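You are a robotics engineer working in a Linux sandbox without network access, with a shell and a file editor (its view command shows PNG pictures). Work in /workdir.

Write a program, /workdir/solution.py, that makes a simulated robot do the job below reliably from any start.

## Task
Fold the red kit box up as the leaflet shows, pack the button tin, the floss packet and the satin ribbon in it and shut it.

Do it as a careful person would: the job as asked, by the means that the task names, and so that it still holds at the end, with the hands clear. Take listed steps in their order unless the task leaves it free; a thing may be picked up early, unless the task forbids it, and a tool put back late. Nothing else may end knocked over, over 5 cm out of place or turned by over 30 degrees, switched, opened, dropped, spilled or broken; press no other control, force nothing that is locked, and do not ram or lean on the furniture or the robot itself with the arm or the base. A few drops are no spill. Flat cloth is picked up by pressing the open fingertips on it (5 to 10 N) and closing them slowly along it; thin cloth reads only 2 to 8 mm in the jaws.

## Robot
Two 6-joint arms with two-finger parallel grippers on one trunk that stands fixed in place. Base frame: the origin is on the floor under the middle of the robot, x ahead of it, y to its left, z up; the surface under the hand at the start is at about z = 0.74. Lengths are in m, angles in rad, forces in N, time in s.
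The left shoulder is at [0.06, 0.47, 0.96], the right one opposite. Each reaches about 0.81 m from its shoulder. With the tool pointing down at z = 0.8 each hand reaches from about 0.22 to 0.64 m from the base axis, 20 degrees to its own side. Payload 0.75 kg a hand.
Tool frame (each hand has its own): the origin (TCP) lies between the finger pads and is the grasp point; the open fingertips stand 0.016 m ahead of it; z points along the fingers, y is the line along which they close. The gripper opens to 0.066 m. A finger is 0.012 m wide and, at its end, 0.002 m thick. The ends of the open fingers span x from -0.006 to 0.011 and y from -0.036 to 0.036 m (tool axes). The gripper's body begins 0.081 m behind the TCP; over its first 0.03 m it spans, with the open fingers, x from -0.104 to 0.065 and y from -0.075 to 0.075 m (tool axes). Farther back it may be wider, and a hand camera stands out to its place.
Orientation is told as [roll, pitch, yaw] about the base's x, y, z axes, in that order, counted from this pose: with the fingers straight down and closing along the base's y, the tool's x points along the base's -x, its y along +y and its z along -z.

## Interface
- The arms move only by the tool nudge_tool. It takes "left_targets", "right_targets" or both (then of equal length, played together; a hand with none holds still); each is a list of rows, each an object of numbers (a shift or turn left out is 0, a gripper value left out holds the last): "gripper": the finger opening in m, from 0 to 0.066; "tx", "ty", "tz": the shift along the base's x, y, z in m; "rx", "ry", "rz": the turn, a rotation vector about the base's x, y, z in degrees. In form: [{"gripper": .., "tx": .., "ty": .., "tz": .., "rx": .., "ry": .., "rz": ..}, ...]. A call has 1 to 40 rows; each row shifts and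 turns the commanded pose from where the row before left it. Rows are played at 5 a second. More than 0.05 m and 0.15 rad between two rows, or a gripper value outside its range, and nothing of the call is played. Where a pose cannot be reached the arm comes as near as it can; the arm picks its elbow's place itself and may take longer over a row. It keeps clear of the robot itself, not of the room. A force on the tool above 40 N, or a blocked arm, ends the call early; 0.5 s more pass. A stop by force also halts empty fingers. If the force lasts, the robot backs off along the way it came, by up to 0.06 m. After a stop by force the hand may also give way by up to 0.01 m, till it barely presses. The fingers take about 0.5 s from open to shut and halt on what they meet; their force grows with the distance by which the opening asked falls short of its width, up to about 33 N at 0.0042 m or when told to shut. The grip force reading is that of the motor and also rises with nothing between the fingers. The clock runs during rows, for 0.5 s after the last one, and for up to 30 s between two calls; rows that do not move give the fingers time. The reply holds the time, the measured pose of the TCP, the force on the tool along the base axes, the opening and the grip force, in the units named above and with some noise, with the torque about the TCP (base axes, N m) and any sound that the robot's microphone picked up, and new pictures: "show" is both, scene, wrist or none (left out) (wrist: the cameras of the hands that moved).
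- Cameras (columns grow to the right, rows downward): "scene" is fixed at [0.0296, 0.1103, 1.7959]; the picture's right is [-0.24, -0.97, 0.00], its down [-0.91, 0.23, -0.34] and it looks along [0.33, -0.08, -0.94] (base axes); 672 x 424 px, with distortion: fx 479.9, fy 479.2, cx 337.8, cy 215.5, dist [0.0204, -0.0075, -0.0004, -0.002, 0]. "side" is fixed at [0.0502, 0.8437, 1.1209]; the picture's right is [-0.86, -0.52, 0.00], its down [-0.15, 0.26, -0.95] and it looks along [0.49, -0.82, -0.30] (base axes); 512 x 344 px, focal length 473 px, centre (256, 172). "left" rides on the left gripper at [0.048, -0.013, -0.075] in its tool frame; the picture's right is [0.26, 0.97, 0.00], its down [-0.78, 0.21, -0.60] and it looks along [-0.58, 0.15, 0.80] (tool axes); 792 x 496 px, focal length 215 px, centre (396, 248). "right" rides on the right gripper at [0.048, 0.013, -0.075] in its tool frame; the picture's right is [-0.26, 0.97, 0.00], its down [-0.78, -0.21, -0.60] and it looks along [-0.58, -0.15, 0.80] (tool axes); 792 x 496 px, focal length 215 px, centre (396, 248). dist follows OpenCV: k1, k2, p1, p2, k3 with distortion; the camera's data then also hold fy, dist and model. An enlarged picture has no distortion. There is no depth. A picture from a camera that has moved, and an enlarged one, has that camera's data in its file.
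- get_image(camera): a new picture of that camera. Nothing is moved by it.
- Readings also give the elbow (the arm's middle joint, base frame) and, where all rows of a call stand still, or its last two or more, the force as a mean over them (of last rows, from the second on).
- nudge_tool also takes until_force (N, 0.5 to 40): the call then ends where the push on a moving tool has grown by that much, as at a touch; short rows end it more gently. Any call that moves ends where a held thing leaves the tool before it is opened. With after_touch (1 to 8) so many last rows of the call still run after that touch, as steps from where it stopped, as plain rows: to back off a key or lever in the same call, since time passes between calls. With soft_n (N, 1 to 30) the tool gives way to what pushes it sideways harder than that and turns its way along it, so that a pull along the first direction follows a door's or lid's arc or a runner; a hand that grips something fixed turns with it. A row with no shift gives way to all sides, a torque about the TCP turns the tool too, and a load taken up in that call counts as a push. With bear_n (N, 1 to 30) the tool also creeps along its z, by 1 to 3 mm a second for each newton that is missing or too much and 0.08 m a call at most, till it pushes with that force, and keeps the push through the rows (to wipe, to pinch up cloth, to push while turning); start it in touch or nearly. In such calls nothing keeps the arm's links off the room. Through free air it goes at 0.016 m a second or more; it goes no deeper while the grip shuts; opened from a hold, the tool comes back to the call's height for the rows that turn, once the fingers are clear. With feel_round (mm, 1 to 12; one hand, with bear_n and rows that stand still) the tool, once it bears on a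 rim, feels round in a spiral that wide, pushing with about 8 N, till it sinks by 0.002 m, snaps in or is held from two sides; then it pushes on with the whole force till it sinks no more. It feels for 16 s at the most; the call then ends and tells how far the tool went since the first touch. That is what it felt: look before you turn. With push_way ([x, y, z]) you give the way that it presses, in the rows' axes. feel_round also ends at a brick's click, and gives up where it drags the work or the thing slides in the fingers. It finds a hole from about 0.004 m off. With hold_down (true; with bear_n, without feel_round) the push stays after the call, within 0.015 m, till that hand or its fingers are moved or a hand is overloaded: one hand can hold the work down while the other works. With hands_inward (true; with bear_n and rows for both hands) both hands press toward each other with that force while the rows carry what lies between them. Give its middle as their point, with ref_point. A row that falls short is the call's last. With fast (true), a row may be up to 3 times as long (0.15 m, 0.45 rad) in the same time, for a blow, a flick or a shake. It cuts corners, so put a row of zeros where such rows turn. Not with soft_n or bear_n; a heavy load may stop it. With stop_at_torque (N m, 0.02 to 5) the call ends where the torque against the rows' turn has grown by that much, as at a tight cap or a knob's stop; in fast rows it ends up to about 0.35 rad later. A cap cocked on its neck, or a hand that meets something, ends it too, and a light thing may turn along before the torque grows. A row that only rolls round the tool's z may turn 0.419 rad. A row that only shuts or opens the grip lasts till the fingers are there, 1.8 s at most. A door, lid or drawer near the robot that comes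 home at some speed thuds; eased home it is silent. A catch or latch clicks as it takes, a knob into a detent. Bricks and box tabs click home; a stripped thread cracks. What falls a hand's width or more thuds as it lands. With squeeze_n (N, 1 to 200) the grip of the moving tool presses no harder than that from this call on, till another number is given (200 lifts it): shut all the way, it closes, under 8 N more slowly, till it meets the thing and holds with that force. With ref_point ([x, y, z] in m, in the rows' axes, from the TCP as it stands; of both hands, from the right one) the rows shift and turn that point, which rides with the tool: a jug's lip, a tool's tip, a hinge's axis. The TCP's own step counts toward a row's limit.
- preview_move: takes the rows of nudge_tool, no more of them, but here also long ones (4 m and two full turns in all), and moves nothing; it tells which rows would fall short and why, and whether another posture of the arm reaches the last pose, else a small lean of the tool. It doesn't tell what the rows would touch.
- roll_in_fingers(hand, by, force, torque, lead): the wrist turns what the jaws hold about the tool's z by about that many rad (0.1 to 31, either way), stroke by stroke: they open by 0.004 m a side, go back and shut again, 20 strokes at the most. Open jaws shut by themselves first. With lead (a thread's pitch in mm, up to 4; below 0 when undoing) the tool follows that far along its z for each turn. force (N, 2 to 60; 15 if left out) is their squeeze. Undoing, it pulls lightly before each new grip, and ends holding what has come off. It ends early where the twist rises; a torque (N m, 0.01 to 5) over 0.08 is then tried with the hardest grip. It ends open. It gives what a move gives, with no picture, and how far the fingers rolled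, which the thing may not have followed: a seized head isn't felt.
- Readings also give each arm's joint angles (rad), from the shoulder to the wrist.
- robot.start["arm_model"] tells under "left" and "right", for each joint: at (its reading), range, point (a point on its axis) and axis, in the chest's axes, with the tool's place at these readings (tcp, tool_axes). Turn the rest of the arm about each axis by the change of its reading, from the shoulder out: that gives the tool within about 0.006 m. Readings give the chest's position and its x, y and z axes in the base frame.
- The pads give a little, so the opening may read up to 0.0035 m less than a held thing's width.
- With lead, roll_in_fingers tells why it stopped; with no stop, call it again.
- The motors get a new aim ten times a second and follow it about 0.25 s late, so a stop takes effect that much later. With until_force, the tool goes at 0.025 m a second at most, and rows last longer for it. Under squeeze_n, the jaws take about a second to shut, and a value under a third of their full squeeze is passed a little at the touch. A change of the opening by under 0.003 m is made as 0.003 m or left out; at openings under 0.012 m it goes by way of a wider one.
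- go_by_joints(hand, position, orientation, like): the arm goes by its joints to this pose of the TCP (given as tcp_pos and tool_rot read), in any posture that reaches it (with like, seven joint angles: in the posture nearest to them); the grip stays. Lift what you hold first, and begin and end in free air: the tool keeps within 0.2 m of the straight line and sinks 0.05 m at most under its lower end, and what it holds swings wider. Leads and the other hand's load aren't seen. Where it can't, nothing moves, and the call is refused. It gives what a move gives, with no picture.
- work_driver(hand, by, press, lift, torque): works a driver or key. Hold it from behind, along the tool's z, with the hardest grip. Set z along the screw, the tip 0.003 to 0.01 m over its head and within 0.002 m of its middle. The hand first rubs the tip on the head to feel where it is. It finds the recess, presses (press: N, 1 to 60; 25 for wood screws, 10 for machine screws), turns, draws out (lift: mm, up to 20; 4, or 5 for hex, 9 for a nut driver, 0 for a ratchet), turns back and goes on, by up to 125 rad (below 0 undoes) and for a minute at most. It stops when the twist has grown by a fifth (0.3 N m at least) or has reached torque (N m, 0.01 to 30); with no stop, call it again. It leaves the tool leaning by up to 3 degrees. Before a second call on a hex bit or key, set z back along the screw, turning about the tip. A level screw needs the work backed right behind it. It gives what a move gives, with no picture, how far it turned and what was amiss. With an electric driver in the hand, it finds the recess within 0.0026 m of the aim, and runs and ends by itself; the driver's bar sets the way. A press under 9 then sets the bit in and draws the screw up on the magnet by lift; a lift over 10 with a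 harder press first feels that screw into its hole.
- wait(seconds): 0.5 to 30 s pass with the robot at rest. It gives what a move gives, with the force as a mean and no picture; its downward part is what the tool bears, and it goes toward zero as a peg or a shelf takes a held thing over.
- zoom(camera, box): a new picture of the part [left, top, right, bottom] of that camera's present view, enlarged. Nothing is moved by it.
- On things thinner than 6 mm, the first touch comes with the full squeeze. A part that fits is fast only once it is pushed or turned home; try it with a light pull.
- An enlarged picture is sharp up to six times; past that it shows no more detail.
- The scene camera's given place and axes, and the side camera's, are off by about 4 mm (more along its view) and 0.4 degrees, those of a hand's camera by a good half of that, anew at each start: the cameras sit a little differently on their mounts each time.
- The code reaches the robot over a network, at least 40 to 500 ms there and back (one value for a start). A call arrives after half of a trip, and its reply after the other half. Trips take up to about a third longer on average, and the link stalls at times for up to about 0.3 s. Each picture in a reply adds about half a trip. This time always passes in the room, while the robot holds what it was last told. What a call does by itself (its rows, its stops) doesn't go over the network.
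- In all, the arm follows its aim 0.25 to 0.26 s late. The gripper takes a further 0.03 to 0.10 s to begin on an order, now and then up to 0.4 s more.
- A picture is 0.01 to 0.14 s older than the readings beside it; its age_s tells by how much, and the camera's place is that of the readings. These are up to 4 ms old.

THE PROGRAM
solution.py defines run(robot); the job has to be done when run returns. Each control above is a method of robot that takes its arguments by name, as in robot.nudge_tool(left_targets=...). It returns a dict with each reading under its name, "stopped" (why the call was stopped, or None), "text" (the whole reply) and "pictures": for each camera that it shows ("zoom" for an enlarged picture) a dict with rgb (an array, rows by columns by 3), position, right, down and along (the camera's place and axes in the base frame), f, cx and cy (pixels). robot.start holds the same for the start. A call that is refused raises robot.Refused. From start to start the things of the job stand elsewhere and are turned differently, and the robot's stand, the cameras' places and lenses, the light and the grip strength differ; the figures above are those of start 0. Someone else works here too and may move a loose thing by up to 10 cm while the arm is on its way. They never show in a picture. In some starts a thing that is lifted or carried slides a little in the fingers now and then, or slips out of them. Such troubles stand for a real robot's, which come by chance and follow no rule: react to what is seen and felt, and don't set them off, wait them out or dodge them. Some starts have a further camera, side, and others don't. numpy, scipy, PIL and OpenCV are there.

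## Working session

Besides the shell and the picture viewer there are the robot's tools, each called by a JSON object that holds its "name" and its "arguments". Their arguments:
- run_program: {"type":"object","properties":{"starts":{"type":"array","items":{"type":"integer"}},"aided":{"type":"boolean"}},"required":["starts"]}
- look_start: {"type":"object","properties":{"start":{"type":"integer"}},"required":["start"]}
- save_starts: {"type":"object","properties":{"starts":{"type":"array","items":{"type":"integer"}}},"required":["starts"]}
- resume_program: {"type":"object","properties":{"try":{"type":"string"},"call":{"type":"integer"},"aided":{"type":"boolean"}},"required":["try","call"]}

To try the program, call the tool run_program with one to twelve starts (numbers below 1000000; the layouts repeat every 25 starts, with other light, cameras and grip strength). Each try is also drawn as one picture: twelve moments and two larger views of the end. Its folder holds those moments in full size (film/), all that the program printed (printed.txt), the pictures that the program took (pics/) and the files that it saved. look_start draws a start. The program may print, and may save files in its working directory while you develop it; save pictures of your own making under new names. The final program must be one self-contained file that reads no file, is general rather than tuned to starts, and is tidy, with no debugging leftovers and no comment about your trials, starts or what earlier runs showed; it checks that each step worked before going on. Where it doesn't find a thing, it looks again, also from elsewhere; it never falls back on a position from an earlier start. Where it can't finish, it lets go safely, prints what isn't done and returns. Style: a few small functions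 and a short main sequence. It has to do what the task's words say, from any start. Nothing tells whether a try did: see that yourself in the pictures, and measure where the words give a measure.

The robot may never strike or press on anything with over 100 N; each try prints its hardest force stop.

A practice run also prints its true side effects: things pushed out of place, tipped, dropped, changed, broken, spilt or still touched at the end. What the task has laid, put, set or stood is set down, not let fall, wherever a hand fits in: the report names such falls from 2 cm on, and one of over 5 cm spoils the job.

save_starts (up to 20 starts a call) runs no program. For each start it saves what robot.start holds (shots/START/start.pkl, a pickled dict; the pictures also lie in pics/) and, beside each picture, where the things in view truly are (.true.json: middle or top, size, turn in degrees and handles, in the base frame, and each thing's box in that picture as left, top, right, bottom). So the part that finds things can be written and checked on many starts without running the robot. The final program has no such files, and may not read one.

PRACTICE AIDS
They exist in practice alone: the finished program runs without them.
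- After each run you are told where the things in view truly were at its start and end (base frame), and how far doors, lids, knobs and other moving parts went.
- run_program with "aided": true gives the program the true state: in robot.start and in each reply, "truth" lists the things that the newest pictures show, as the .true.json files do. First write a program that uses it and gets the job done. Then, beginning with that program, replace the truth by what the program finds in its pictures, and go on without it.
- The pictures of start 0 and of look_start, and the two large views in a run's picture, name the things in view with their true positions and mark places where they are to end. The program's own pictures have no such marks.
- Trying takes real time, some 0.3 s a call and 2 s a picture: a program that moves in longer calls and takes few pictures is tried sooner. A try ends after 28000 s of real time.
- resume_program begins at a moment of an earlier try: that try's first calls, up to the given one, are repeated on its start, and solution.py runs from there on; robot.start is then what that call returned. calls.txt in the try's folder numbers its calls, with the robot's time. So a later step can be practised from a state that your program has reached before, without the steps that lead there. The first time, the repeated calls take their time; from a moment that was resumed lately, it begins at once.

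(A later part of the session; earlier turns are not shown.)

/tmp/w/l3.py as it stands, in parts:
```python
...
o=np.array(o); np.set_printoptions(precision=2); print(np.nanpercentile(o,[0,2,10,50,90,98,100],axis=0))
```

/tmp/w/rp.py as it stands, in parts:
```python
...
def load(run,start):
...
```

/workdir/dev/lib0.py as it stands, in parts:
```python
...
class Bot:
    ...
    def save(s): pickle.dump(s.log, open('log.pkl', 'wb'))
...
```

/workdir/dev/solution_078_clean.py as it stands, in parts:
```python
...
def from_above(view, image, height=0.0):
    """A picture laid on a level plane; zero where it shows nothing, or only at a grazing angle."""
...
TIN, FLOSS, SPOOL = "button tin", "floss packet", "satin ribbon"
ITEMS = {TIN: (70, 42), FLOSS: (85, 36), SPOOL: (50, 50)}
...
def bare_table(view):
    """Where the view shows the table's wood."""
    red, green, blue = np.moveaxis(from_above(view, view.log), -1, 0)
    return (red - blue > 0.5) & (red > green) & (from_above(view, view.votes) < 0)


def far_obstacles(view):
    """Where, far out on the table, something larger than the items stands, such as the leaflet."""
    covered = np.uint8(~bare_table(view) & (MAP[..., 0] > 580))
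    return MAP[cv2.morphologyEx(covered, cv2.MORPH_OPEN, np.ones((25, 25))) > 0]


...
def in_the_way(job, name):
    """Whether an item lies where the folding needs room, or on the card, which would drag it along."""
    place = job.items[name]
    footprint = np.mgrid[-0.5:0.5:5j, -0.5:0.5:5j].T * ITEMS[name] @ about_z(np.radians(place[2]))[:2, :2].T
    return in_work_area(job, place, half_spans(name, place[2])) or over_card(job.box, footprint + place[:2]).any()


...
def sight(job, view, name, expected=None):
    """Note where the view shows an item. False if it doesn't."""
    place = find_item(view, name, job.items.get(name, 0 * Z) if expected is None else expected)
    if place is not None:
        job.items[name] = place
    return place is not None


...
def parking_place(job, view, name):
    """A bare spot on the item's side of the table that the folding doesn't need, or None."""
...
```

{"name": "run_program", "arguments": {"starts": [133,149,130,134,89,91,93,120,47,48,125,126]}}

```text
start 133: the program ran to its end; ended at 1113 s after 420 calls; force stops 0; side effects: none; picture: runs/078_start133/film.png
truly, at the start (base frame, m): red kit box middle [0.357, 0.119, 0.741], turned -40.0 degrees; button tin middle [0.32, 0.353, 0.749], turned 16.0 degrees; red kit box inside top [0.358, 0.12, 0.742], turned -40.0 degrees; floss packet middle [0.385, 0.513, 0.749], turned -75.0 degrees; satin ribbon middle [0.573, -0.22, 0.749], turned 169.0 degrees; red kit box inner wall middle [0.25, -0.009, 0.741], turned to -0.0 degrees (shut 90.0, open 0.0); red kit box wall top middle [0.268, 0.013, 0.741], turned to -0.0 degrees (shut 90.0, open 0.0); red kit box front wall middle [0.286, 0.034, 0.741], turned to -0.0 degrees (shut 90.0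, open 0.0); red kit box right front ear middle [0.367, -0.035, 0.741], turned to -0.0 degrees (shut 90.0, open 0.0); red kit box left front ear middle [0.204, 0.102, 0.741], turned to -0.0 degrees (shut 90.0, open 0.0); red kit box left lid wing middle [0.424, 0.352, 0.741], turned to 0.0 degrees (shut 90.0, open 0.0); red kit box right side middle [0.439, 0.05, 0.741], turned to -0.0 degrees (shut 90.0, open 0.0); red kit box lid middle [0.497, 0.286, 0.741], turned to 0.0 degrees (shut 90.0, open 0.0); red kit box left back ear middle [0.346, 0.272, 0.741], turned to 0.0 degrees (shut 90.0, open 0.0); red kit box lid flap middle [0.563, 0.364, 0.741], turned to 0.0 degrees (shut 90.0, open 0.0); red kit box left side middle [0.275, 0.188, 0.741], turned to -0.0 degrees (shut 90.0, open 0.0)
truly, at the end (base frame, m): red kit box middle [0.401, -0.009, 0.741], turned -1.0 degrees; button tin middle [0.431, 0.015, 0.751], turned -91.0 degrees; red kit box inside top [0.401, -0.008, 0.742], turned -1.0 degrees; floss packet middle [0.371, 0.01, 0.751], turned -90.0 degrees; satin ribbon middle [0.424, -0.06, 0.751], turned -102.0 degrees; corner post middle [0.32, -0.75, 0.793], turned -90.0 degrees; corner post middle [0.32, -0.81, 0.793], turned -90.0 degrees; door panel middle [0.436, -0.775, 0.793], turned -90.0 degrees; red kit box wall top middle [0.399, -0.092, 0.793], turned to 92.4 degrees (shut 90.0, open 0.0); red kit box left front ear middle [0.347, -0.09, 0.767], turned to 89.6 degrees (shut 90.0, open 0.0); corner post middle [0.32, -0.87, 0.793], turned -90.0 degrees
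truly, parts that move: red kit box inner wall turns from 90 (shut) to 0 (open) degrees: -0 at the start, -0.1 to 105.7 on the way, 86.8 at the end; red kit box wall top turns from 90 (shut) to 0 (open) degrees: -0 at the start, -0 to 108.4 on the way, 92.4 at the end; red kit box front wall turns from 90 (shut) to 0 (open) degrees: -0 at the start, -0 to 90.5 on the way, 89.5 at the end; red kit box right front ear turns from 90 (shut) to 0 (open) degrees: -0 at the start, -6.8 to 130.7 on the way, 89.6 at the end; red kit box left front ear turns from 90 (shut) to 0 (open) degrees: -0 at the start, -23.8 to 132.8 on the way, 89.6 at the end; red kit box left lid wing turns from 90 (shut) to 0 (open) degrees: 0 at the start, 0 to 154.5 on the way, 91.7 at the end; red kit box right side turns from 90 (shut) to 0 (open) degrees: -0 at the start, -0 to 141 on the way, 89.4 at the end; red kit box lid turns from 90 (shut) to 0 (open) degrees: 0 at the start, -1 to 91.6 on the way, 91.6 at the end
The box is folded, packed and shut.

start 149: the program ran to its end; ended at 1345 s after 458 calls; force stops 0; side effects: none; picture: runs/078_start149/film.png
truly, at the start (base frame, m): red kit box middle [0.364, 0.127, 0.741], turned -151.0 degrees; button tin middle [0.338, 0.31, 0.751], turned 2.0 degrees; red kit box inside top [0.365, 0.126, 0.742], turned -151.0 degrees; floss packet middle [0.292, 0.423, 0.749], turned -30.0 degrees; satin ribbon middle [0.396, -0.279, 0.749], turned -40.0 degrees; red kit box left front ear middle [0.403, 0.276, 0.741], turned to -0.0 degrees (shut 90.0, open 0.0); red kit box inner wall middle [0.282, 0.272, 0.741], turned to -0.0 degrees (shut 90.0, open 0.0); red kit box right back ear middle [0.325, -0.021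, 0.741], turned to 0.0 degrees (shut 90.0, open 0.0); red kit box wall top middle [0.296, 0.248, 0.741], turned to -0.0 degrees (shut 90.0, open 0.0); red kit box right side middle [0.271, 0.074, 0.741], turned to -0.0 degrees (shut 90.0, open 0.0); red kit box front wall middle [0.31, 0.223, 0.741], turned to -0.0 degrees (shut 90.0, open 0.0); red kit box right lid wing middle [0.388, -0.114, 0.741], turned to 0.0 degrees (shut 90.0, open 0.0); red kit box back wall middle [0.419, 0.03, 0.741], turned to 0.0 degrees (shut 90.0, open 0.0); red kit box lid middle [0.471, -0.063, 0.741], turned to 0.0 degrees (shut 90.0, open 0.0); red kit box left side middle [0.458, 0.179, 0.741], turned to 0.0 degrees (shut 90.0, open 0.0); red kit box right front ear middle [0.217, 0.172, 0.741], turned to -0.0 degrees (shut 90.0, open 0.0)
truly, at the end (base frame, m): red kit box middle [0.398, 0.002, 0.741], turned -179.0 degrees; button tin middle [0.423, 0.033, 0.751], turned 91.0 degrees; red kit box inside top [0.398, 0.001, 0.742], turned -179.0 degrees; floss packet middle [0.366, 0.027, 0.751], turned -89.0 degrees; satin ribbon middle [0.42, -0.04, 0.751], turned -128.0 degrees; corner post middle [0.32, -0.85, 0.793], turned -90.0 degrees; red kit box wall top middle [0.396, 0.085, 0.793], turned to 94.7 degrees (shut 90.0, open 0.0); red kit box right front ear middle [0.344, 0.084, 0.767], turned to 89.6 degrees (shut 90.0, open 0.0)
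truly, parts that move: red kit box left front ear turns from 90 (shut) to 0 (open) degrees: -0 at the start, -8.8 to 132.9 on the way, 89.6 at the end; red kit box inner wall turns from 90 (shut) to 0 (open) degrees: -0 at the start, -0.1 to 102.6 on the way, 84.5 at the end; red kit box right back ear turns from 90 (shut) to 0 (open) degrees: 0 at the start, -24.9 to 165.1 on the way, 97 at the end; red kit box wall top turns from 90 (shut) to 0 (open) degrees: -0 at the start, -0 to 105.7 on the way, 94.7 at the end; red kit box right side turns from 90 (shut) to 0 (open) degrees: -0 at the start, -0 to 147.9 on the way, 89.6 at the end; red kit box front wall turns from 90 (shut) to 0 (open) degrees: -0 at the start, -0 to 90.5 on the way, 89.5 at the end; red kit box right lid wing turns from 90 (shut) to 0 (open) degrees: 0 at the start, 0 to 159 on the way, 94.6 at the end; red kit box back wall turns from 90 (shut) to 0 (open) degrees: 0 at the start, -2.2 to 90.6 on the way, 88.5 at the end
The box is folded, packed and shut.

start 130: the program ran to its end; ended at 1188 s after 417 calls; force stops 0; side effects: none; picture: runs/078_start130/film.png
truly, at the start (base frame, m): red kit box middle [0.452, 0.09, 0.741], turned 4.0 degrees; button tin middle [0.322, 0.495, 0.749], turned 65.0 degrees; red kit box inside top [0.452, 0.091, 0.742], turned 4.0 degrees; floss packet middle [0.47, 0.531, 0.749], turned 169.0 degrees; satin ribbon middle [0.466, -0.221, 0.749], turned 75.0 degrees; red kit box lid flap middle [0.429, 0.41, 0.741], turned to 0.0 degrees (shut 90.0, open 0.0); red kit box left lid wing middle [0.338, 0.304, 0.741], turned to 0.0 degrees (shut 90.0, open 0.0); red kit box lid middle [0.436, 0.307, 0.741], turned to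 0.0 degrees (shut 90.0, open 0.0); red kit box left front ear middle [0.354, -0.029, 0.741], turned to -0.0 degrees (shut 90.0, open 0.0); red kit box left side middle [0.346, 0.082, 0.741], turned to -0.0 degrees (shut 90.0, open 0.0); red kit box right lid wing middle [0.534, 0.318, 0.741], turned to 0.0 degrees (shut 90.0, open 0.0); red kit box front wall middle [0.461, -0.02, 0.741], turned to -0.0 degrees (shut 90.0, open 0.0); red kit box left back ear middle [0.338, 0.192, 0.741], turned to 0.0 degrees (shut 90.0, open 0.0); red kit box wall top middle [0.463, -0.049, 0.741], turned to -0.0 degrees (shut 90.0, open 0.0); red kit box inner wall middle [0.465, -0.077, 0.741], turned to -0.0 degrees (shut 90.0, open 0.0); red kit box back wall middle [0.444, 0.2, 0.741], turned to -0.0 degrees (shut 90.0, open 0.0)
truly, at the end (base frame, m): red kit box middle [0.399, -0.003, 0.741], turned -1.0 degrees; button tin middle [0.427, 0.027, 0.751], turned 89.0 degrees; red kit box inside top [0.399, -0.002, 0.742], turned -1.0 degrees; floss packet middle [0.367, 0.022, 0.751], turned 87.0 degrees; satin ribbon middle [0.419, -0.043, 0.751], turned 165.0 degrees; corner post middle [0.32, -0.75, 0.793], turned -90.0 degrees; corner post middle [0.32, -0.81, 0.793], turned -90.0 degrees; door panel middle [0.436, -0.775, 0.793], turned -90.0 degrees; corner post middle [0.32, -0.87, 0.793], turned -90.0 degrees; red kit box wall top middle [0.398, -0.085, 0.793], turned to 93.7 degrees (shut 90.0, open 0.0); red kit box left front ear middle [0.346, -0.084, 0.767], turned to 89.6 degrees (shut 90.0, open 0.0)
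truly, parts that move: red kit box lid flap turns from 90 (shut) to 0 (open) degrees: 0 at the start, 0 to 122.8 on the way, 87 at the end; red kit box left lid wing turns from 90 (shut) to 0 (open) degrees: 0 at the start, 0 to 159.4 on the way, 94.8 at the end; red kit box lid turns from 90 (shut) to 0 (open) degrees: 0 at the start, -1.1 to 93 on the way, 93 at the end; red kit box left front ear turns from 90 (shut) to 0 (open) degrees: -0 at the start, -27.7 to 133.3 on the way, 89.6 at the end; red kit box left side turns from 90 (shut) to 0 (open) degrees: -0 at the start, -0 to 149.8 on the way, 89.6 at the end; red kit box right lid wing turns from 90 (shut) to 0 (open) degrees: 0 at the start, 0 to 152.9 on the way, 90.7 at the end; red kit box front wall turns from 90 (shut) to 0 (open) degrees: -0 at the start, -0 to 90.5 on the way, 89.5 at the end; red kit box left back ear turns from 90 (shut) to 0 (open) degrees: 0 at the start, -27.7 to 166.1 on the way, 96.6 at the end
The box is folded, packed and shut.

start 134: the program ran to its end; ended at 1637 s after 604 calls; force stops 0; side effects: none; picture: runs/078_start134/film.png
truly, at the start (base frame, m): red kit box middle [0.436, -0.056, 0.741], turned 11.0 degrees; button tin middle [0.652, 0.386, 0.749], turned 138.0 degrees; red kit box inside top [0.435, -0.055, 0.742], turned 11.0 degrees; floss packet middle [0.439, 0.378, 0.749], turned 170.0 degrees; satin ribbon middle [0.473, -0.321, 0.749], turned -15.0 degrees; red kit box lid flap middle [0.377, 0.259, 0.741], turned to 0.0 degrees (shut 90.0, open 0.0); red kit box lid middle [0.396, 0.158, 0.741], turned to 0.0 degrees (shut 90.0, open 0.0); red kit box left lid wing middle [0.298, 0.144, 0.741], turned to 0.0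 degrees (shut 90.0, open 0.0); red kit box right lid wing middle [0.491, 0.18, 0.741], turned to 0.0 degrees (shut 90.0, open 0.0); red kit box left side middle [0.33, -0.075, 0.741], turned to 0.0 degrees (shut 90.0, open 0.0); red kit box back wall middle [0.415, 0.053, 0.741], turned to -0.0 degrees (shut 90.0, open 0.0); red kit box left back ear middle [0.31, 0.033, 0.741], turned to 0.0 degrees (shut 90.0, open 0.0); red kit box left front ear middle [0.351, -0.185, 0.741], turned to -0.0 degrees (shut 90.0, open 0.0); red kit box right back ear middle [0.52, 0.072, 0.741], turned to 0.0 degrees (shut 90.0, open 0.0); red kit box front wall middle [0.456, -0.165, 0.741], turned to -0.0 degrees (shut 90.0, open 0.0); red kit box wall top middle [0.461, -0.193, 0.741], turned to -0.0 degrees (shut 90.0, open 0.0)
truly, at the end (base frame, m): red kit box middle [0.408, -0.007, 0.741], turned -2.0 degrees; button tin middle [0.436, 0.026, 0.751], turned 88.0 degrees; red kit box inside top [0.408, -0.006, 0.742], turned -2.0 degrees; floss packet middle [0.378, 0.018, 0.751], turned -92.0 degrees; satin ribbon middle [0.426, -0.046, 0.751], turned -105.0 degrees; red kit box wall top middle [0.406, -0.09, 0.793], turned to 96.2 degrees (shut 90.0, open 0.0); red kit box left front ear middle [0.354, -0.088, 0.767], turned to 89.6 degrees (shut 90.0, open 0.0)
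truly, parts that move: red kit box lid flap turns from 90 (shut) to 0 (open) degrees: 0 at the start, 0 to 124.3 on the way, 86.7 at the end; red kit box lid turns from 90 (shut) to 0 (open) degrees: 0 at the start, -1 to 93.3 on the way, 93.3 at the end; red kit box left lid wing turns from 90 (shut) to 0 (open) degrees: 0 at the start, 0 to 158.7 on the way, 94.4 at the end; red kit box right lid wing turns from 90 (shut) to 0 (open) degrees: 0 at the start, 0 to 151.6 on the way, 89.9 at the end; red kit box left side turns from 90 (shut) to 0 (open) degrees: 0 at the start, 0 to 148.3 on the way, 89.8 at the end; red kit box back wall turns from 90 (shut) to 0 (open) degrees: -0 at the start, -0.8 to 90.6 on the way, 88.4 at the end; red kit box left back ear turns from 90 (shut) to 0 (open) degrees: 0 at the start, -25.8 to 164.2 on the way, 96.9 at the end; red kit box left front ear turns from 90 (shut) to 0 (open) degrees: -0 at the start, -25.9 to 133.3 on the way, 89.6 at the end
Trouble: the button tin can't be moved
The box is folded, packed and shut.

start 89: the program ran to its end; ended at 1233 s after 413 calls; force stops 0; side effects: none; picture: runs/078_start89/film.png
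truly, at the start (base frame, m): red kit box middle [0.432, 0.017, 0.741], turned 172.0 degrees; button tin middle [0.565, 0.427, 0.749], turned -8.0 degrees; red kit box inside top [0.432, 0.016, 0.742], turned 172.0 degrees; floss packet middle [0.479, 0.329, 0.749], turned -71.0 degrees; satin ribbon middle [0.589, -0.296, 0.749], turned 14.0 degrees; red kit box right back ear middle [0.312, -0.078, 0.741], turned to 0.0 degrees (shut 90.0, open 0.0); red kit box right side middle [0.326, 0.031, 0.741], turned to -0.0 degrees (shut 90.0, open 0.0); red kit box back wall middle [0.418, -0.093, 0.741], turned to -0.0 degrees (shut 90.0, open 0.0); red kit box right lid wing middle [0.306, -0.189, 0.741], turned to 0.0 degrees (shut 90.0, open 0.0); red kit box lid middle [0.404, -0.199, 0.741], turned to 0.0 degrees (shut 90.0, open 0.0); red kit box right front ear middle [0.341, 0.142, 0.741], turned to -0.0 degrees (shut 90.0, open 0.0); red kit box inner wall middle [0.455, 0.183, 0.741], turned to -0.0 degrees (shut 90.0, open 0.0); red kit box left back ear middle [0.524, -0.106, 0.741], turned to 0.0 degrees (shut 90.0, open 0.0); red kit box wall top middle [0.451, 0.155, 0.741], turned to -0.0 degrees (shut 90.0, open 0.0); red kit box front wall middle [0.447, 0.127, 0.741], turned to -0.0 degrees (shut 90.0, open 0.0); red kit box left side middle [0.539, 0.003, 0.741], turned to -0.0 degrees (shut 90.0, open 0.0)
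truly, at the end (base frame, m): red kit box middle [0.401, 0.002, 0.741], turned 179.0 degrees; button tin middle [0.428, 0.032, 0.751], turned -91.0 degrees; red kit box inside top [0.401, 0.001, 0.742], turned 179.0 degrees; floss packet middle [0.372, 0.025, 0.751], turned -91.0 degrees; satin ribbon middle [0.423, -0.042, 0.751], turned 104.0 degrees; corner post middle [0.42, -0.8, 0.793], turned -90.0 degrees; red kit box right front ear middle [0.351, 0.085, 0.767], turned to 89.6 degrees (shut 90.0, open 0.0); red kit box wall top middle [0.402, 0.085, 0.793], turned to 95.4 degrees (shut 90.0, open 0.0)
truly, parts that move: red kit box right back ear turns from 90 (shut) to 0 (open) degrees: 0 at the start, -25.1 to 164.7 on the way, 97.4 at the end; red kit box right side turns from 90 (shut) to 0 (open) degrees: -0 at the start, -0 to 148 on the way, 89.7 at the end; red kit box back wall turns from 90 (shut) to 0 (open) degrees: -0 at the start, -1.5 to 90.7 on the way, 88.5 at the end; red kit box right lid wing turns from 90 (shut) to 0 (open) degrees: 0 at the start, 0 to 159.5 on the way, 95 at the end; red kit box lid turns from 90 (shut) to 0 (open) degrees: 0 at the start, -1 to 92.7 on the way, 92.7 at the end; red kit box right front ear turns from 90 (shut) to 0 (open) degrees: -0 at the start, -25.1 to 132.4 on the way, 89.6 at the end; red kit box inner wall turns from 90 (shut) to 0 (open) degrees: -0 at the start, -0 to 92 on the way, 83.8 at the end; red kit box left back ear turns from 90 (shut) to 0 (open) degrees: 0 at the start, -5.3 to 167 on the way, 97.3 at the end
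The box is folded, packed and shut.

start 91: the program ran to its end; ended at 1336 s after 519 calls; force stops 0; side effects: none; picture: runs/078_start91/film.png
truly, at the start (base frame, m): red kit box middle [0.371, 0.048, 0.741], turned 153.0 degrees; button tin middle [0.407, 0.315, 0.749], turned -29.0 degrees; red kit box inside top [0.37, 0.047, 0.742], turned 153.0 degrees; floss packet middle [0.259, 0.29, 0.749], turned -83.0 degrees; satin ribbon middle [0.542, -0.339, 0.749], turned -10.0 degrees; red kit box back wall middle [0.321, -0.051, 0.741], turned to -0.0 degrees (shut 90.0, open 0.0); red kit box right back ear middle [0.226, -0.002, 0.741], turned to 0.0 degrees (shut 90.0, open 0.0); red kit box lid middle [0.273, -0.146, 0.741], turned to 0.0 degrees (shut 90.0, open 0.0); red kit box right lid wing middle [0.184, -0.106, 0.741], turned to 0.0 degrees (shut 90.0, open 0.0); red kit box left back ear middle [0.417, -0.098, 0.741], turned to 0.0 degrees (shut 90.0, open 0.0); red kit box right side middle [0.275, 0.096, 0.741], turned to -0.0 degrees (shut 90.0, open 0.0); red kit box left lid wing middle [0.359, -0.194, 0.741], turned to 0.0 degrees (shut 90.0, open 0.0); red kit box inner wall middle [0.445, 0.198, 0.741], turned to -0.0 degrees (shut 90.0, open 0.0); red kit box left side middle [0.466, 0.0, 0.741], turned to -0.0 degrees (shut 90.0, open 0.0); red kit box lid flap middle [0.227, -0.238, 0.741], turned to 0.0 degrees (shut 90.0, open 0.0); red kit box wall top middle [0.433, 0.173, 0.741], turned to -0.0 degrees (shut 90.0, open 0.0)
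truly, at the end (base frame, m): red kit box middle [0.405, 0.007, 0.741], turned -179.0 degrees; button tin middle [0.432, 0.038, 0.751], turned -89.0 degrees; red kit box inside top [0.405, 0.005, 0.742], turned -179.0 degrees; floss packet middle [0.374, 0.029, 0.751], turned 91.0 degrees; satin ribbon middle [0.425, -0.038, 0.751], turned -98.0 degrees; red kit box right front ear middle [0.352, 0.088, 0.767], turned to 89.6 degrees (shut 90.0, open 0.0); red kit box wall top middle [0.403, 0.089, 0.793], turned to 96.3 degrees (shut 90.0, open 0.0)
truly, parts that move: red kit box back wall turns from 90 (shut) to 0 (open) degrees: -0 at the start, -0.6 to 90.6 on the way, 88.5 at the end; red kit box right back ear turns from 90 (shut) to 0 (open) degrees: 0 at the start, -27.7 to 165.8 on the way, 97.8 at the end; red kit box lid turns from 90 (shut) to 0 (open) degrees: 0 at the start, -1.1 to 93.5 on the way, 93.5 at the end; red kit box right lid wing turns from 90 (shut) to 0 (open) degrees: 0 at the start, 0 to 156.6 on the way, 93 at the end; red kit box left back ear turns from 90 (shut) to 0 (open) degrees: 0 at the start, -19.4 to 166.1 on the way, 97.8 at the end; red kit box right side turns from 90 (shut) to 0 (open) degrees: -0 at the start, -0 to 149.4 on the way, 89.9 at the end; red kit box left lid wing turns from 90 (shut) to 0 (open) degrees: 0 at the start, 0 to 153.3 on the way, 90.8 at the end; red kit box inner wall turns from 90 (shut) to 0 (open) degrees: -0 at the start, -0.1 to 92.2 on the way, 82.9 at the end
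Trouble: the flap doesn't come up
The box is folded, packed and shut.

start 93: the program ran to its end; ended at 1146 s after 451 calls; force stops 0; side effects: none; picture: runs/078_start93/film.png
truly, at the start (base frame, m): red kit box middle [0.444, 0.177, 0.741], turned 165.0 degrees; button tin middle [0.317, 0.378, 0.749], turned -138.0 degrees; red kit box inside top [0.443, 0.176, 0.742], turned 165.0 degrees; floss packet middle [0.58, 0.488, 0.749], turned -18.0 degrees; satin ribbon middle [0.601, -0.208, 0.749], turned 63.0 degrees; red kit box right front ear middle [0.369, 0.312, 0.741], turned to -0.0 degrees (shut 90.0, open 0.0); red kit box inner wall middle [0.486, 0.338, 0.741], turned to -0.0 degrees (shut 90.0, open 0.0); red kit box wall top middle [0.479, 0.311, 0.741], turned to -0.0 degrees (shut 90.0, open 0.0); red kit box front wall middle [0.472, 0.284, 0.741], turned to -0.0 degrees (shut 90.0, open 0.0); red kit box right side middle [0.34, 0.204, 0.741], turned to -0.0 degrees (shut 90.0, open 0.0); red kit box right lid wing middle [0.293, -0.013, 0.741], turned to 0.0 degrees (shut 90.0, open 0.0); red kit box left front ear middle [0.575, 0.258, 0.741], turned to -0.0 degrees (shut 90.0, open 0.0); red kit box lid middle [0.389, -0.034, 0.741], turned to 0.0 degrees (shut 90.0, open 0.0); red kit box right back ear middle [0.313, 0.097, 0.741], turned to 0.0 degrees (shut 90.0, open 0.0); red kit box lid flap middle [0.362, -0.133, 0.741], turned to 0.0 degrees (shut 90.0, open 0.0); red kit box back wall middle [0.416, 0.07, 0.741], turned to -0.0 degrees (shut 90.0, open 0.0)
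truly, at the end (base frame, m): red kit box middle [0.396, 0.005, 0.741], turned -178.0 degrees; button tin middle [0.422, 0.033, 0.751], turned -88.0 degrees; red kit box inside top [0.396, 0.004, 0.742], turned -178.0 degrees; floss packet middle [0.364, 0.025, 0.751], turned -89.0 degrees; satin ribbon middle [0.416, -0.04, 0.751], turned -57.0 degrees; corner post middle [0.37, -0.85, 0.793], turned -90.0 degrees; red kit box wall top middle [0.394, 0.087, 0.793], turned to 95.3 degrees (shut 90.0, open 0.0); red kit box right front ear middle [0.342, 0.086, 0.767], turned to 89.6 degrees (shut 90.0, open 0.0)
truly, parts that move: red kit box right front ear turns from 90 (shut) to 0 (open) degrees: -0 at the start, -26.7 to 132.3 on the way, 89.6 at the end; red kit box inner wall turns from 90 (shut) to 0 (open) degrees: -0 at the start, -0.1 to 105.4 on the way, 83.9 at the end; red kit box wall top turns from 90 (shut) to 0 (open) degrees: -0 at the start, -0 to 108.1 on the way, 95.3 at the end; red kit box front wall turns from 90 (shut) to 0 (open) degrees: -0 at the start, -0 to 90.5 on the way, 89.5 at the end; red kit box right side turns from 90 (shut) to 0 (open) degrees: -0 at the start, -0 to 148.6 on the way, 89.7 at the end; red kit box right lid wing turns from 90 (shut) to 0 (open) degrees: 0 at the start, 0 to 157.1 on the way, 93.3 at the end; red kit box left front ear turns from 90 (shut) to 0 (open) degrees: -0 at the start, -11 to 132.2 on the way, 89.6 at the end; red kit box lid turns from 90 (shut) to 0 (open) degrees: 0 at the start, -1.1 to 92.7 on the way, 92.7 at the end
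Trouble: stopped in row 5 (left hand): the held thing left the tool; the commanded pose is now the measured one
The box is folded, packed and shut.

start 120: the program ran to its end; ended at 1286 s after 412 calls; force stops 0; side effects: none; picture: runs/078_start120/film.png
truly, at the start (base frame, m): red kit box middle [0.449, 0.013, 0.741], turned -10.0 degrees; button tin middle [0.516, 0.443, 0.749], turned 37.0 degrees; red kit box inside top [0.449, 0.014, 0.742], turned -10.0 degrees; floss packet middle [0.701, 0.288, 0.749], turned 72.0 degrees; satin ribbon middle [0.43, -0.344, 0.749], turned 40.0 degrees; red kit box left lid wing middle [0.389, 0.247, 0.741], turned to 0.0 degrees (shut 90.0, open 0.0); red kit box left back ear middle [0.362, 0.139, 0.741], turned to 0.0 degrees (shut 90.0, open 0.0); red kit box left front ear middle [0.326, -0.08, 0.741], turned to -0.0 degrees (shut 90.0, open 0.0); red kit box lid middle [0.485, 0.227, 0.741], turned to 0.0 degrees (shut 90.0, open 0.0); red kit box front wall middle [0.431, -0.097, 0.741], turned to -0.0 degrees (shut 90.0, open 0.0); red kit box wall top middle [0.426, -0.125, 0.741], turned to -0.0 degrees (shut 90.0, open 0.0); red kit box left side middle [0.344, 0.03, 0.741], turned to -0.0 degrees (shut 90.0, open 0.0); red kit box inner wall middle [0.422, -0.152, 0.741], turned to -0.0 degrees (shut 90.0, open 0.0); red kit box back wall middle [0.468, 0.122, 0.741], turned to -0.0 degrees (shut 90.0, open 0.0); red kit box lid flap middle [0.502, 0.329, 0.741], turned to 0.0 degrees (shut 90.0, open 0.0); red kit box right front ear middle [0.536, -0.115, 0.741], turned to -0.0 degrees (shut 90.0, open 0.0)
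truly, at the end (base frame, m): red kit box middle [0.398, -0.009, 0.741], turned -2.0 degrees; button tin middle [0.427, 0.02, 0.751], turned 89.0 degrees; red kit box inside top [0.398, -0.008, 0.742], turned -2.0 degrees; floss packet middle [0.372, 0.019, 0.751], turned 88.0 degrees; satin ribbon middle [0.418, -0.05, 0.751], turned 130.0 degrees; corner post middle [0.42, -0.8, 0.793], turned -90.0 degrees; red kit box wall top middle [0.395, -0.091, 0.793], turned to 95.9 degrees (shut 90.0, open 0.0); red kit box left front ear middle [0.344, -0.09, 0.767], turned to 89.6 degrees (shut 90.0, open 0.0)
truly, parts that move: red kit box left lid wing turns from 90 (shut) to 0 (open) degrees: 0 at the start, 0 to 159.6 on the way, 95.1 at the end; red kit box left back ear turns from 90 (shut) to 0 (open) degrees: 0 at the start, -24.1 to 165.1 on the way, 92.8 at the end; red kit box left front ear turns from 90 (shut) to 0 (open) degrees: -0 at the start, -24.1 to 132.2 on the way, 89.6 at the end; red kit box lid turns from 90 (shut) to 0 (open) degrees: 0 at the start, -1 to 94.1 on the way, 94.1 at the end; red kit box front wall turns from 90 (shut) to 0 (open) degrees: -0 at the start, -0 to 90.5 on the way, 89.5 at the end; red kit box wall top turns from 90 (shut) to 0 (open) degrees: -0 at the start, -0 to 111.2 on the way, 95.9 at the end; red kit box left side turns from 90 (shut) to 0 (open) degrees: -0 at the start, -0 to 147.7 on the way, 89.7 at the end; red kit box inner wall turns from 90 (shut) to 0 (open) degrees: -0 at the start, -0.1 to 91.4 on the way, 83.3 at the end
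The box is folded, packed and shut.

start 47: the program ran to its end; ended at 272 s after 153 calls; force stops 0; side effects: none; picture: runs/078_start47/film.png
truly, at the start (base frame, m): red kit box middle [0.462, -0.092, 0.741], turned 2.0 degrees; button tin middle [0.551, 0.361, 0.749], turned 149.0 degrees; red kit box inside top [0.462, -0.091, 0.742], turned 2.0 degrees; floss packet middle [0.371, 0.367, 0.749], turned 66.0 degrees; satin ribbon middle [0.541, -0.362, 0.749], turned -40.0 degrees; red kit box left side middle [0.355, -0.097, 0.741], turned to -0.0 degrees (shut 90.0, open 0.0); red kit box left front ear middle [0.36, -0.208, 0.741], turned to -0.0 degrees (shut 90.0, open 0.0); red kit box left back ear middle [0.351, 0.013, 0.741], turned to 0.0 degrees (shut 90.0, open 0.0); red kit box front wall middle [0.467, -0.203, 0.741], turned to -0.0 degrees (shut 90.0, open 0.0); red kit box wall top middle [0.468, -0.231, 0.741], turned to -0.0 degrees (shut 90.0, open 0.0); red kit box inner wall middle [0.469, -0.259, 0.741], turned to -0.0 degrees (shut 90.0, open 0.0); red kit box back wall middle [0.457, 0.019, 0.741], turned to -0.0 degrees (shut 90.0, open 0.0); red kit box left lid wing middle [0.355, 0.125, 0.741], turned to 0.0 degrees (shut 90.0, open 0.0); red kit box right side middle [0.569, -0.087, 0.741], turned to -0.0 degrees (shut 90.0, open 0.0); red kit box right front ear middle [0.574, -0.199, 0.741], turned to -0.0 degrees (shut 90.0, open 0.0); red kit box right back ear middle [0.564, 0.022, 0.741], turned to 0.0 degrees (shut 90.0, open 0.0)
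truly, at the end (base frame, m): red kit box middle [0.462, -0.092, 0.741], turned 2.0 degrees; button tin middle [0.56, 0.38, 0.749], turned 149.0 degrees; red kit box inside top [0.462, -0.091, 0.742], turned 2.0 degrees; floss packet middle [0.452, 0.432, 0.749], turned 0.0 degrees; satin ribbon middle [0.541, -0.362, 0.749], turned -40.0 degrees; red kit box left front ear middle [0.36, -0.208, 0.741], turned to -0.0 degrees (shut 90.0, open 0.0); red kit box inner wall middle [0.469, -0.259, 0.741], turned to -0.0 degrees (shut 90.0, open 0.0); red kit box lid flap middle [0.449, 0.228, 0.741], turned to 0.0 degrees (shut 90.0, open 0.0); red kit box wall top middle [0.468, -0.231, 0.741], turned to -0.0 degrees (shut 90.0, open 0.0); red kit box front wall middle [0.467, -0.203, 0.741], turned to -0.0 degrees (shut 90.0, open 0.0); red kit box left lid wing middle [0.355, 0.125, 0.741], turned to 0.0 degrees (shut 90.0, open 0.0); corner post middle [0.42, -0.85, 0.793], turned -90.0 degrees
truly, parts that move: red kit box left side turns from 90 (shut) to 0 (open) degrees: -0 at the start, -0 to -0 on the way, -0 at the end; red kit box left front ear turns from 90 (shut) to 0 (open) degrees: -0 at the start, -0 to -0 on the way, -0 at the end; red kit box left back ear turns from 90 (shut) to 0 (open) degrees: 0 at the start, 0 to 0 on the way, 0 at the end; red kit box front wall turns from 90 (shut) to 0 (open) degrees: -0 at the start, -0 to -0 on the way, -0 at the end; red kit box wall top turns from 90 (shut) to 0 (open) degrees: -0 at the start, -0 to -0 on the way, -0 at the end; red kit box inner wall turns from 90 (shut) to 0 (open) degrees: -0 at the start, -0 to -0 on the way, -0 at the end; red kit box back wall turns from 90 (shut) to 0 (open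) degrees: -0 at the start, -0 to -0 on the way, -0 at the end; red kit box left lid wing turns from 90 (shut) to 0 (open) degrees: 0 at the start, 0 to 0 on the way, 0 at the end
Trouble: the left hand can't set anything down at [555. 432.]
Trouble: the left hand can't set anything down at [558. 432.]
Trouble: the left hand can't set anything down at [558. 432.]
Trouble: the left hand can't set anything down at [558. 432.]
Trouble: the left hand can't set anything down at [558. 432.]
Not done: fold the near side, fold the far side, turn the front ears in, crease the inner wall, crease the front wall, lock the front wall, turn the far back ear in, turn the near back ear in, fold the far wing, fold the near wing, fold the lid's flap, fold the back wall, pack the button tin, pack the floss packet, pack the satin ribbon, shut the box

start 48: the program ran to its end; ended at 1142 s after 421 calls; force stops 0; side effects: none; picture: runs/078_start48/film.png
truly, at the start (base frame, m): red kit box middle [0.351, 0.123, 0.741], turned -148.0 degrees; button tin middle [0.552, 0.337, 0.749], turned 50.0 degrees; red kit box inside top [0.352, 0.122, 0.742], turned -148.0 degrees; floss packet middle [0.442, 0.335, 0.749], turned -166.0 degrees; satin ribbon middle [0.268, -0.306, 0.749], turned 142.0 degrees; red kit box right back ear middle [0.32, -0.027, 0.741], turned to 0.0 degrees (shut 90.0, open 0.0); red kit box back wall middle [0.411, 0.029, 0.741], turned to -0.0 degrees (shut 90.0, open 0.0); red kit box right lid wing middle [0.387, -0.117, 0.741], turned to 0.0 degrees (shut 90.0, open 0.0); red kit box right side middle [0.261, 0.065, 0.741], turned to -0.0 degrees (shut 90.0, open 0.0); red kit box lid middle [0.468, -0.061, 0.741], turned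 to 0.0 degrees (shut 90.0, open 0.0); red kit box left front ear middle [0.382, 0.274, 0.741], turned to -0.0 degrees (shut 90.0, open 0.0); red kit box left back ear middle [0.5, 0.087, 0.741], turned to 0.0 degrees (shut 90.0, open 0.0); red kit box wall top middle [0.277, 0.24, 0.741], turned to -0.0 degrees (shut 90.0, open 0.0); red kit box front wall middle [0.292, 0.216, 0.741], turned to -0.0 degrees (shut 90.0, open 0.0); red kit box inner wall middle [0.262, 0.264, 0.741], turned to -0.0 degrees (shut 90.0, open 0.0); red kit box left side middle [0.442, 0.18, 0.741], turned to -0.0 degrees (shut 90.0, open 0.0)
truly, at the end (base frame, m): red kit box middle [0.394, 0.005, 0.741], turned -178.0 degrees; button tin middle [0.421, 0.035, 0.751], turned 91.0 degrees; red kit box inside top [0.394, 0.003, 0.742], turned -178.0 degrees; floss packet middle [0.363, 0.025, 0.751], turned -87.0 degrees; satin ribbon middle [0.416, -0.039, 0.751], turned 53.0 degrees; corner post middle [0.27, -0.85, 0.793], turned -90.0 degrees; red kit box wall top middle [0.392, 0.087, 0.793], turned to 90.3 degrees (shut 90.0, open 0.0); red kit box right front ear middle [0.34, 0.086, 0.767], turned to 89.6 degrees (shut 90.0, open 0.0)
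truly, parts that move: red kit box right back ear turns from 90 (shut) to 0 (open) degrees: 0 at the start, -27.7 to 164.2 on the way, 96.6 at the end; red kit box back wall turns from 90 (shut) to 0 (open) degrees: -0 at the start, -0.4 to 90.6 on the way, 88.4 at the end; red kit box right lid wing turns from 90 (shut) to 0 (open) degrees: 0 at the start, 0 to 160.9 on the way, 95.7 at the end; red kit box right side turns from 90 (shut) to 0 (open) degrees: -0 at the start, -0 to 149.5 on the way, 89.3 at the end; red kit box lid turns from 90 (shut) to 0 (open) degrees: 0 at the start, -1 to 91.6 on the way, 91.6 at the end; red kit box left front ear turns from 90 (shut) to 0 (open) degrees: -0 at the start, -10 to 130.7 on the way, 89.6 at the end; red kit box left back ear turns from 90 (shut) to 0 (open) degrees: 0 at the start, -10 to 165.7 on the way, 96.5 at the end; red kit box wall top turns from 90 (shut) to 0 (open) degrees: -0 at the start, -0.1 to 91.5 on the way, 90.3 at the end
The box is folded, packed and shut.

start 125: the program ran to its end; ended at 1089 s after 403 calls; force stops 0; side effects: none; picture: runs/078_start125/film.png
truly, at the start (base frame, m): red kit box middle [0.405, 0.036, 0.741], turned 175.0 degrees; button tin middle [0.358, 0.318, 0.749], turned 24.0 degrees; red kit box inside top [0.405, 0.035, 0.742], turned 175.0 degrees; floss packet middle [0.544, 0.387, 0.749], turned -134.0 degrees; satin ribbon middle [0.414, -0.467, 0.749], turned -1.0 degrees; red kit box back wall middle [0.396, -0.074, 0.741], turned to -0.0 degrees (shut 90.0, open 0.0); red kit box lid middle [0.386, -0.181, 0.741], turned to 0.0 degrees (shut 90.0, open 0.0); red kit box left lid wing middle [0.484, -0.193, 0.741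], turned to 0.0 degrees (shut 90.0, open 0.0); red kit box left back ear middle [0.502, -0.083, 0.741], turned to 0.0 degrees (shut 90.0, open 0.0); red kit box right lid wing middle [0.288, -0.176, 0.741], turned to 0.0 degrees (shut 90.0, open 0.0); red kit box right back ear middle [0.289, -0.064, 0.741], turned to 0.0 degrees (shut 90.0, open 0.0); red kit box inner wall middle [0.42, 0.203, 0.741], turned to -0.0 degrees (shut 90.0, open 0.0); red kit box lid flap middle [0.378, -0.283, 0.741], turned to 0.0 degrees (shut 90.0, open 0.0); red kit box wall top middle [0.417, 0.175, 0.741], turned to -0.0 degrees (shut 90.0, open 0.0); red kit box front wall middle [0.415, 0.146, 0.741], turned to -0.0 degrees (shut 90.0, open 0.0); red kit box left side middle [0.512, 0.027, 0.741], turned to -0.0 degrees (shut 90.0, open 0.0)
truly, at the end (base frame, m): red kit box middle [0.404, 0.004, 0.741], turned -180.0 degrees; button tin middle [0.431, 0.033, 0.751], turned 90.0 degrees; red kit box inside top [0.404, 0.003, 0.742], turned -180.0 degrees; floss packet middle [0.374, 0.029, 0.751], turned -90.0 degrees; satin ribbon middle [0.425, -0.039, 0.751], turned 90.0 degrees; red kit box wall top middle [0.403, 0.087, 0.793], turned to 93.6 degrees (shut 90.0, open 0.0); red kit box right front ear middle [0.351, 0.086, 0.767], turned to 89.6 degrees (shut 90.0, open 0.0)
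truly, parts that move: red kit box back wall turns from 90 (shut) to 0 (open) degrees: -0 at the start, -0.3 to 90.6 on the way, 88.4 at the end; red kit box lid turns from 90 (shut) to 0 (open) degrees: 0 at the start, -1 to 92.4 on the way, 92.4 at the end; red kit box left lid wing turns from 90 (shut) to 0 (open) degrees: 0 at the start, 0 to 153.6 on the way, 91.1 at the end; red kit box left back ear turns from 90 (shut) to 0 (open) degrees: 0 at the start, -10.7 to 165.3 on the way, 96.7 at the end; red kit box right lid wing turns from 90 (shut) to 0 (open) degrees: 0 at the start, 0 to 159.8 on the way, 95 at the end; red kit box right back ear turns from 90 (shut) to 0 (open) degrees: 0 at the start, -22.9 to 165.4 on the way, 96.7 at the end; red kit box inner wall turns from 90 (shut) to 0 (open) degrees: -0 at the start, -0.1 to 105.3 on the way, 85.6 at the end; red kit box lid flap turns from 90 (shut) to 0 (open) degrees: 0 at the start, 0 to 125.4 on the way, 87.5 at the end
The box is folded, packed and shut.

start 126: the program ran to its end; ended at 1155 s after 431 calls; force stops 0; side effects: none; picture: runs/078_start126/film.png
truly, at the start (base frame, m): red kit box middle [0.461, 0.03, 0.741], turned -174.0 degrees; button tin middle [0.603, 0.357, 0.749], turned 53.0 degrees; red kit box inside top [0.461, 0.029, 0.742], turned -174.0 degrees; floss packet middle [0.401, 0.294, 0.749], turned -65.0 degrees; satin ribbon middle [0.402, -0.429, 0.749], turned -56.0 degrees; red kit box right back ear middle [0.367, -0.09, 0.741], turned to 0.0 degrees (shut 90.0, open 0.0); red kit box right side middle [0.355, 0.019, 0.741], turned to -0.0 degrees (shut 90.0, open 0.0); red kit box right lid wing middle [0.387, -0.2, 0.741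], turned to 0.0 degrees (shut 90.0, open 0.0); red kit box back wall middle [0.473, -0.08, 0.741], turned to -0.0 degrees (shut 90.0, open 0.0); red kit box inner wall middle [0.444, 0.196, 0.741], turned to -0.0 degrees (shut 90.0, open 0.0); red kit box right front ear middle [0.343, 0.13, 0.741], turned to -0.0 degrees (shut 90.0, open 0.0); red kit box wall top middle [0.447, 0.169, 0.741], turned to -0.0 degrees (shut 90.0, open 0.0); red kit box front wall middle [0.45, 0.14, 0.741], turned to -0.0 degrees (shut 90.0, open 0.0); red kit box lid middle [0.484, -0.186, 0.741], turned to 0.0 degrees (shut 90.0, open 0.0); red kit box left front ear middle [0.556, 0.152, 0.741], turned to -0.0 degrees (shut 90.0, open 0.0); red kit box left back ear middle [0.579, -0.068, 0.741], turned to 0.0 degrees (shut 90.0, open 0.0)
truly, at the end (base frame, m): red kit box middle [0.409, 0.002, 0.741], turned 180.0 degrees; button tin middle [0.436, 0.032, 0.751], turned 90.0 degrees; red kit box inside top [0.409, 0.001, 0.742], turned 180.0 degrees; floss packet middle [0.379, 0.025, 0.751], turned 90.0 degrees; satin ribbon middle [0.431, -0.041, 0.751], turned 33.0 degrees; red kit box right front ear middle [0.357, 0.084, 0.767], turned to 89.6 degrees (shut 90.0, open 0.0); red kit box wall top middle [0.409, 0.084, 0.793], turned to 91.8 degrees (shut 90.0, open 0.0)
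truly, parts that move: red kit box right back ear turns from 90 (shut) to 0 (open) degrees: 0 at the start, -22.8 to 164 on the way, 95 at the end; red kit box right side turns from 90 (shut) to 0 (open) degrees: -0 at the start, -0 to 147.2 on the way, 89.4 at the end; red kit box right lid wing turns from 90 (shut) to 0 (open) degrees: 0 at the start, 0 to 154.8 on the way, 91.9 at the end; red kit box back wall turns from 90 (shut) to 0 (open) degrees: -0 at the start, -0.4 to 90.6 on the way, 88.2 at the end; red kit box inner wall turns from 90 (shut) to 0 (open) degrees: -0 at the start, -0.1 to 102.2 on the way, 87.4 at the end; red kit box right front ear turns from 90 (shut) to 0 (open) degrees: -0 at the start, -22.8 to 132.3 on the way, 89.6 at the end; red kit box wall top turns from 90 (shut) to 0 (open) degrees: -0 at the start, -0 to 120 on the way, 91.8 at the end; red kit box front wall turns from 90 (shut) to 0 (open) degrees: -0 at the start, -0 to 90.3 on the way, 89.5 at the end
The box is folded, packed and shut.
```

{"name": "save_starts", "arguments": {"starts": [47,134,91,93]}}

```text
shots/47: start.pkl, pics/000_scene.true.json, pics/000_right.true.json, pics/000_left.true.json, pics/000_side.true.json
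shots/134: start.pkl, pics/000_scene.true.json, pics/000_right.true.json, pics/000_left.true.json, pics/000_side.true.json
shots/91: start.pkl, pics/000_scene.true.json, pics/000_right.true.json, pics/000_left.true.json, pics/000_side.true.json
shots/93: start.pkl, pics/000_scene.true.json, pics/000_right.true.json, pics/000_left.true.json, pics/000_side.true.json
```

```bash
cd /workdir; ls runs/078_start47/pics | grep png | tr '\n' ' '; cat > /tmp/w/p47.py <<'E'
exec(open('/tmp/w/rp.py').read())
job,files,view=load('078',47)
sc=[f for f in files if f.endswith('scene.png')]
v=view(sc[2])[0]; job.obstacles=far_obstacles(v)
v2=view(sc[5])[0]
for n in ITEMS: print(n,sight(job,v2,n),job.items[n])
print([ (n,in_the_way(job,n)) for n in ITEMS], parking_place(job,v2,TIN))
def top(v):
    im=from_above(v,v.rgb).copy(); b=bare_table(v); return im,b
ims=[]
for w in (v,v2):
    im,b=top(w); o=im.copy(); o[~b]=o[~b]//2+np.uint8([0,0,120])
    for p in job.obstacles: o[int(p[0]/2.5),int((p[1]+750)/2.5)]=(255,0,255)
    ims.append(np.hstack([im[::-1,::-1],o[::-1,::-1]]))
Image.fromarray(np.vstack(ims)).resize((1560,936)).save('/tmp/w/t47.png')
E
python3 /tmp/w/p47.py
```

```text
000_left.png 000_right.png 000_scene.png 000_side.png 004_scene.png 006_left.png 009_left.png 011_left.png 014_left.png 016_left.png 020_right.png 023_right.png 025_right.png 028_right.png 030_right.png 033_scene.png 034_scene.png 035_scene.png 038_scene.png 041_left.png 044_left.png 049_left.png 055_left.png 060_scene.png 063_left.png 066_left.png 083_right.png 084_scene.png 088_scene.png 091_left.png 093_left.png 109_right.png 110_scene.png 113_scene.png 116_left.png 118_left.png 134_right.png 135_scene.png 138_scene.png 141_left.png 143_left.png 158_right.png 159_scene.png 162_scene.png 165_left.png 167_left.png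 cal 10 3.0 [458.8 -90.9] 2.3 -1
button tin True [548.7 360.7 -31.5]
floss packet True [451.6 430.4   0.2]
satin ribbon True [ 537.5 -360.     0. ]
[('button tin', np.True_), ('floss packet', np.False_), ('satin ribbon', np.False_)] [557.5 432.5]
```

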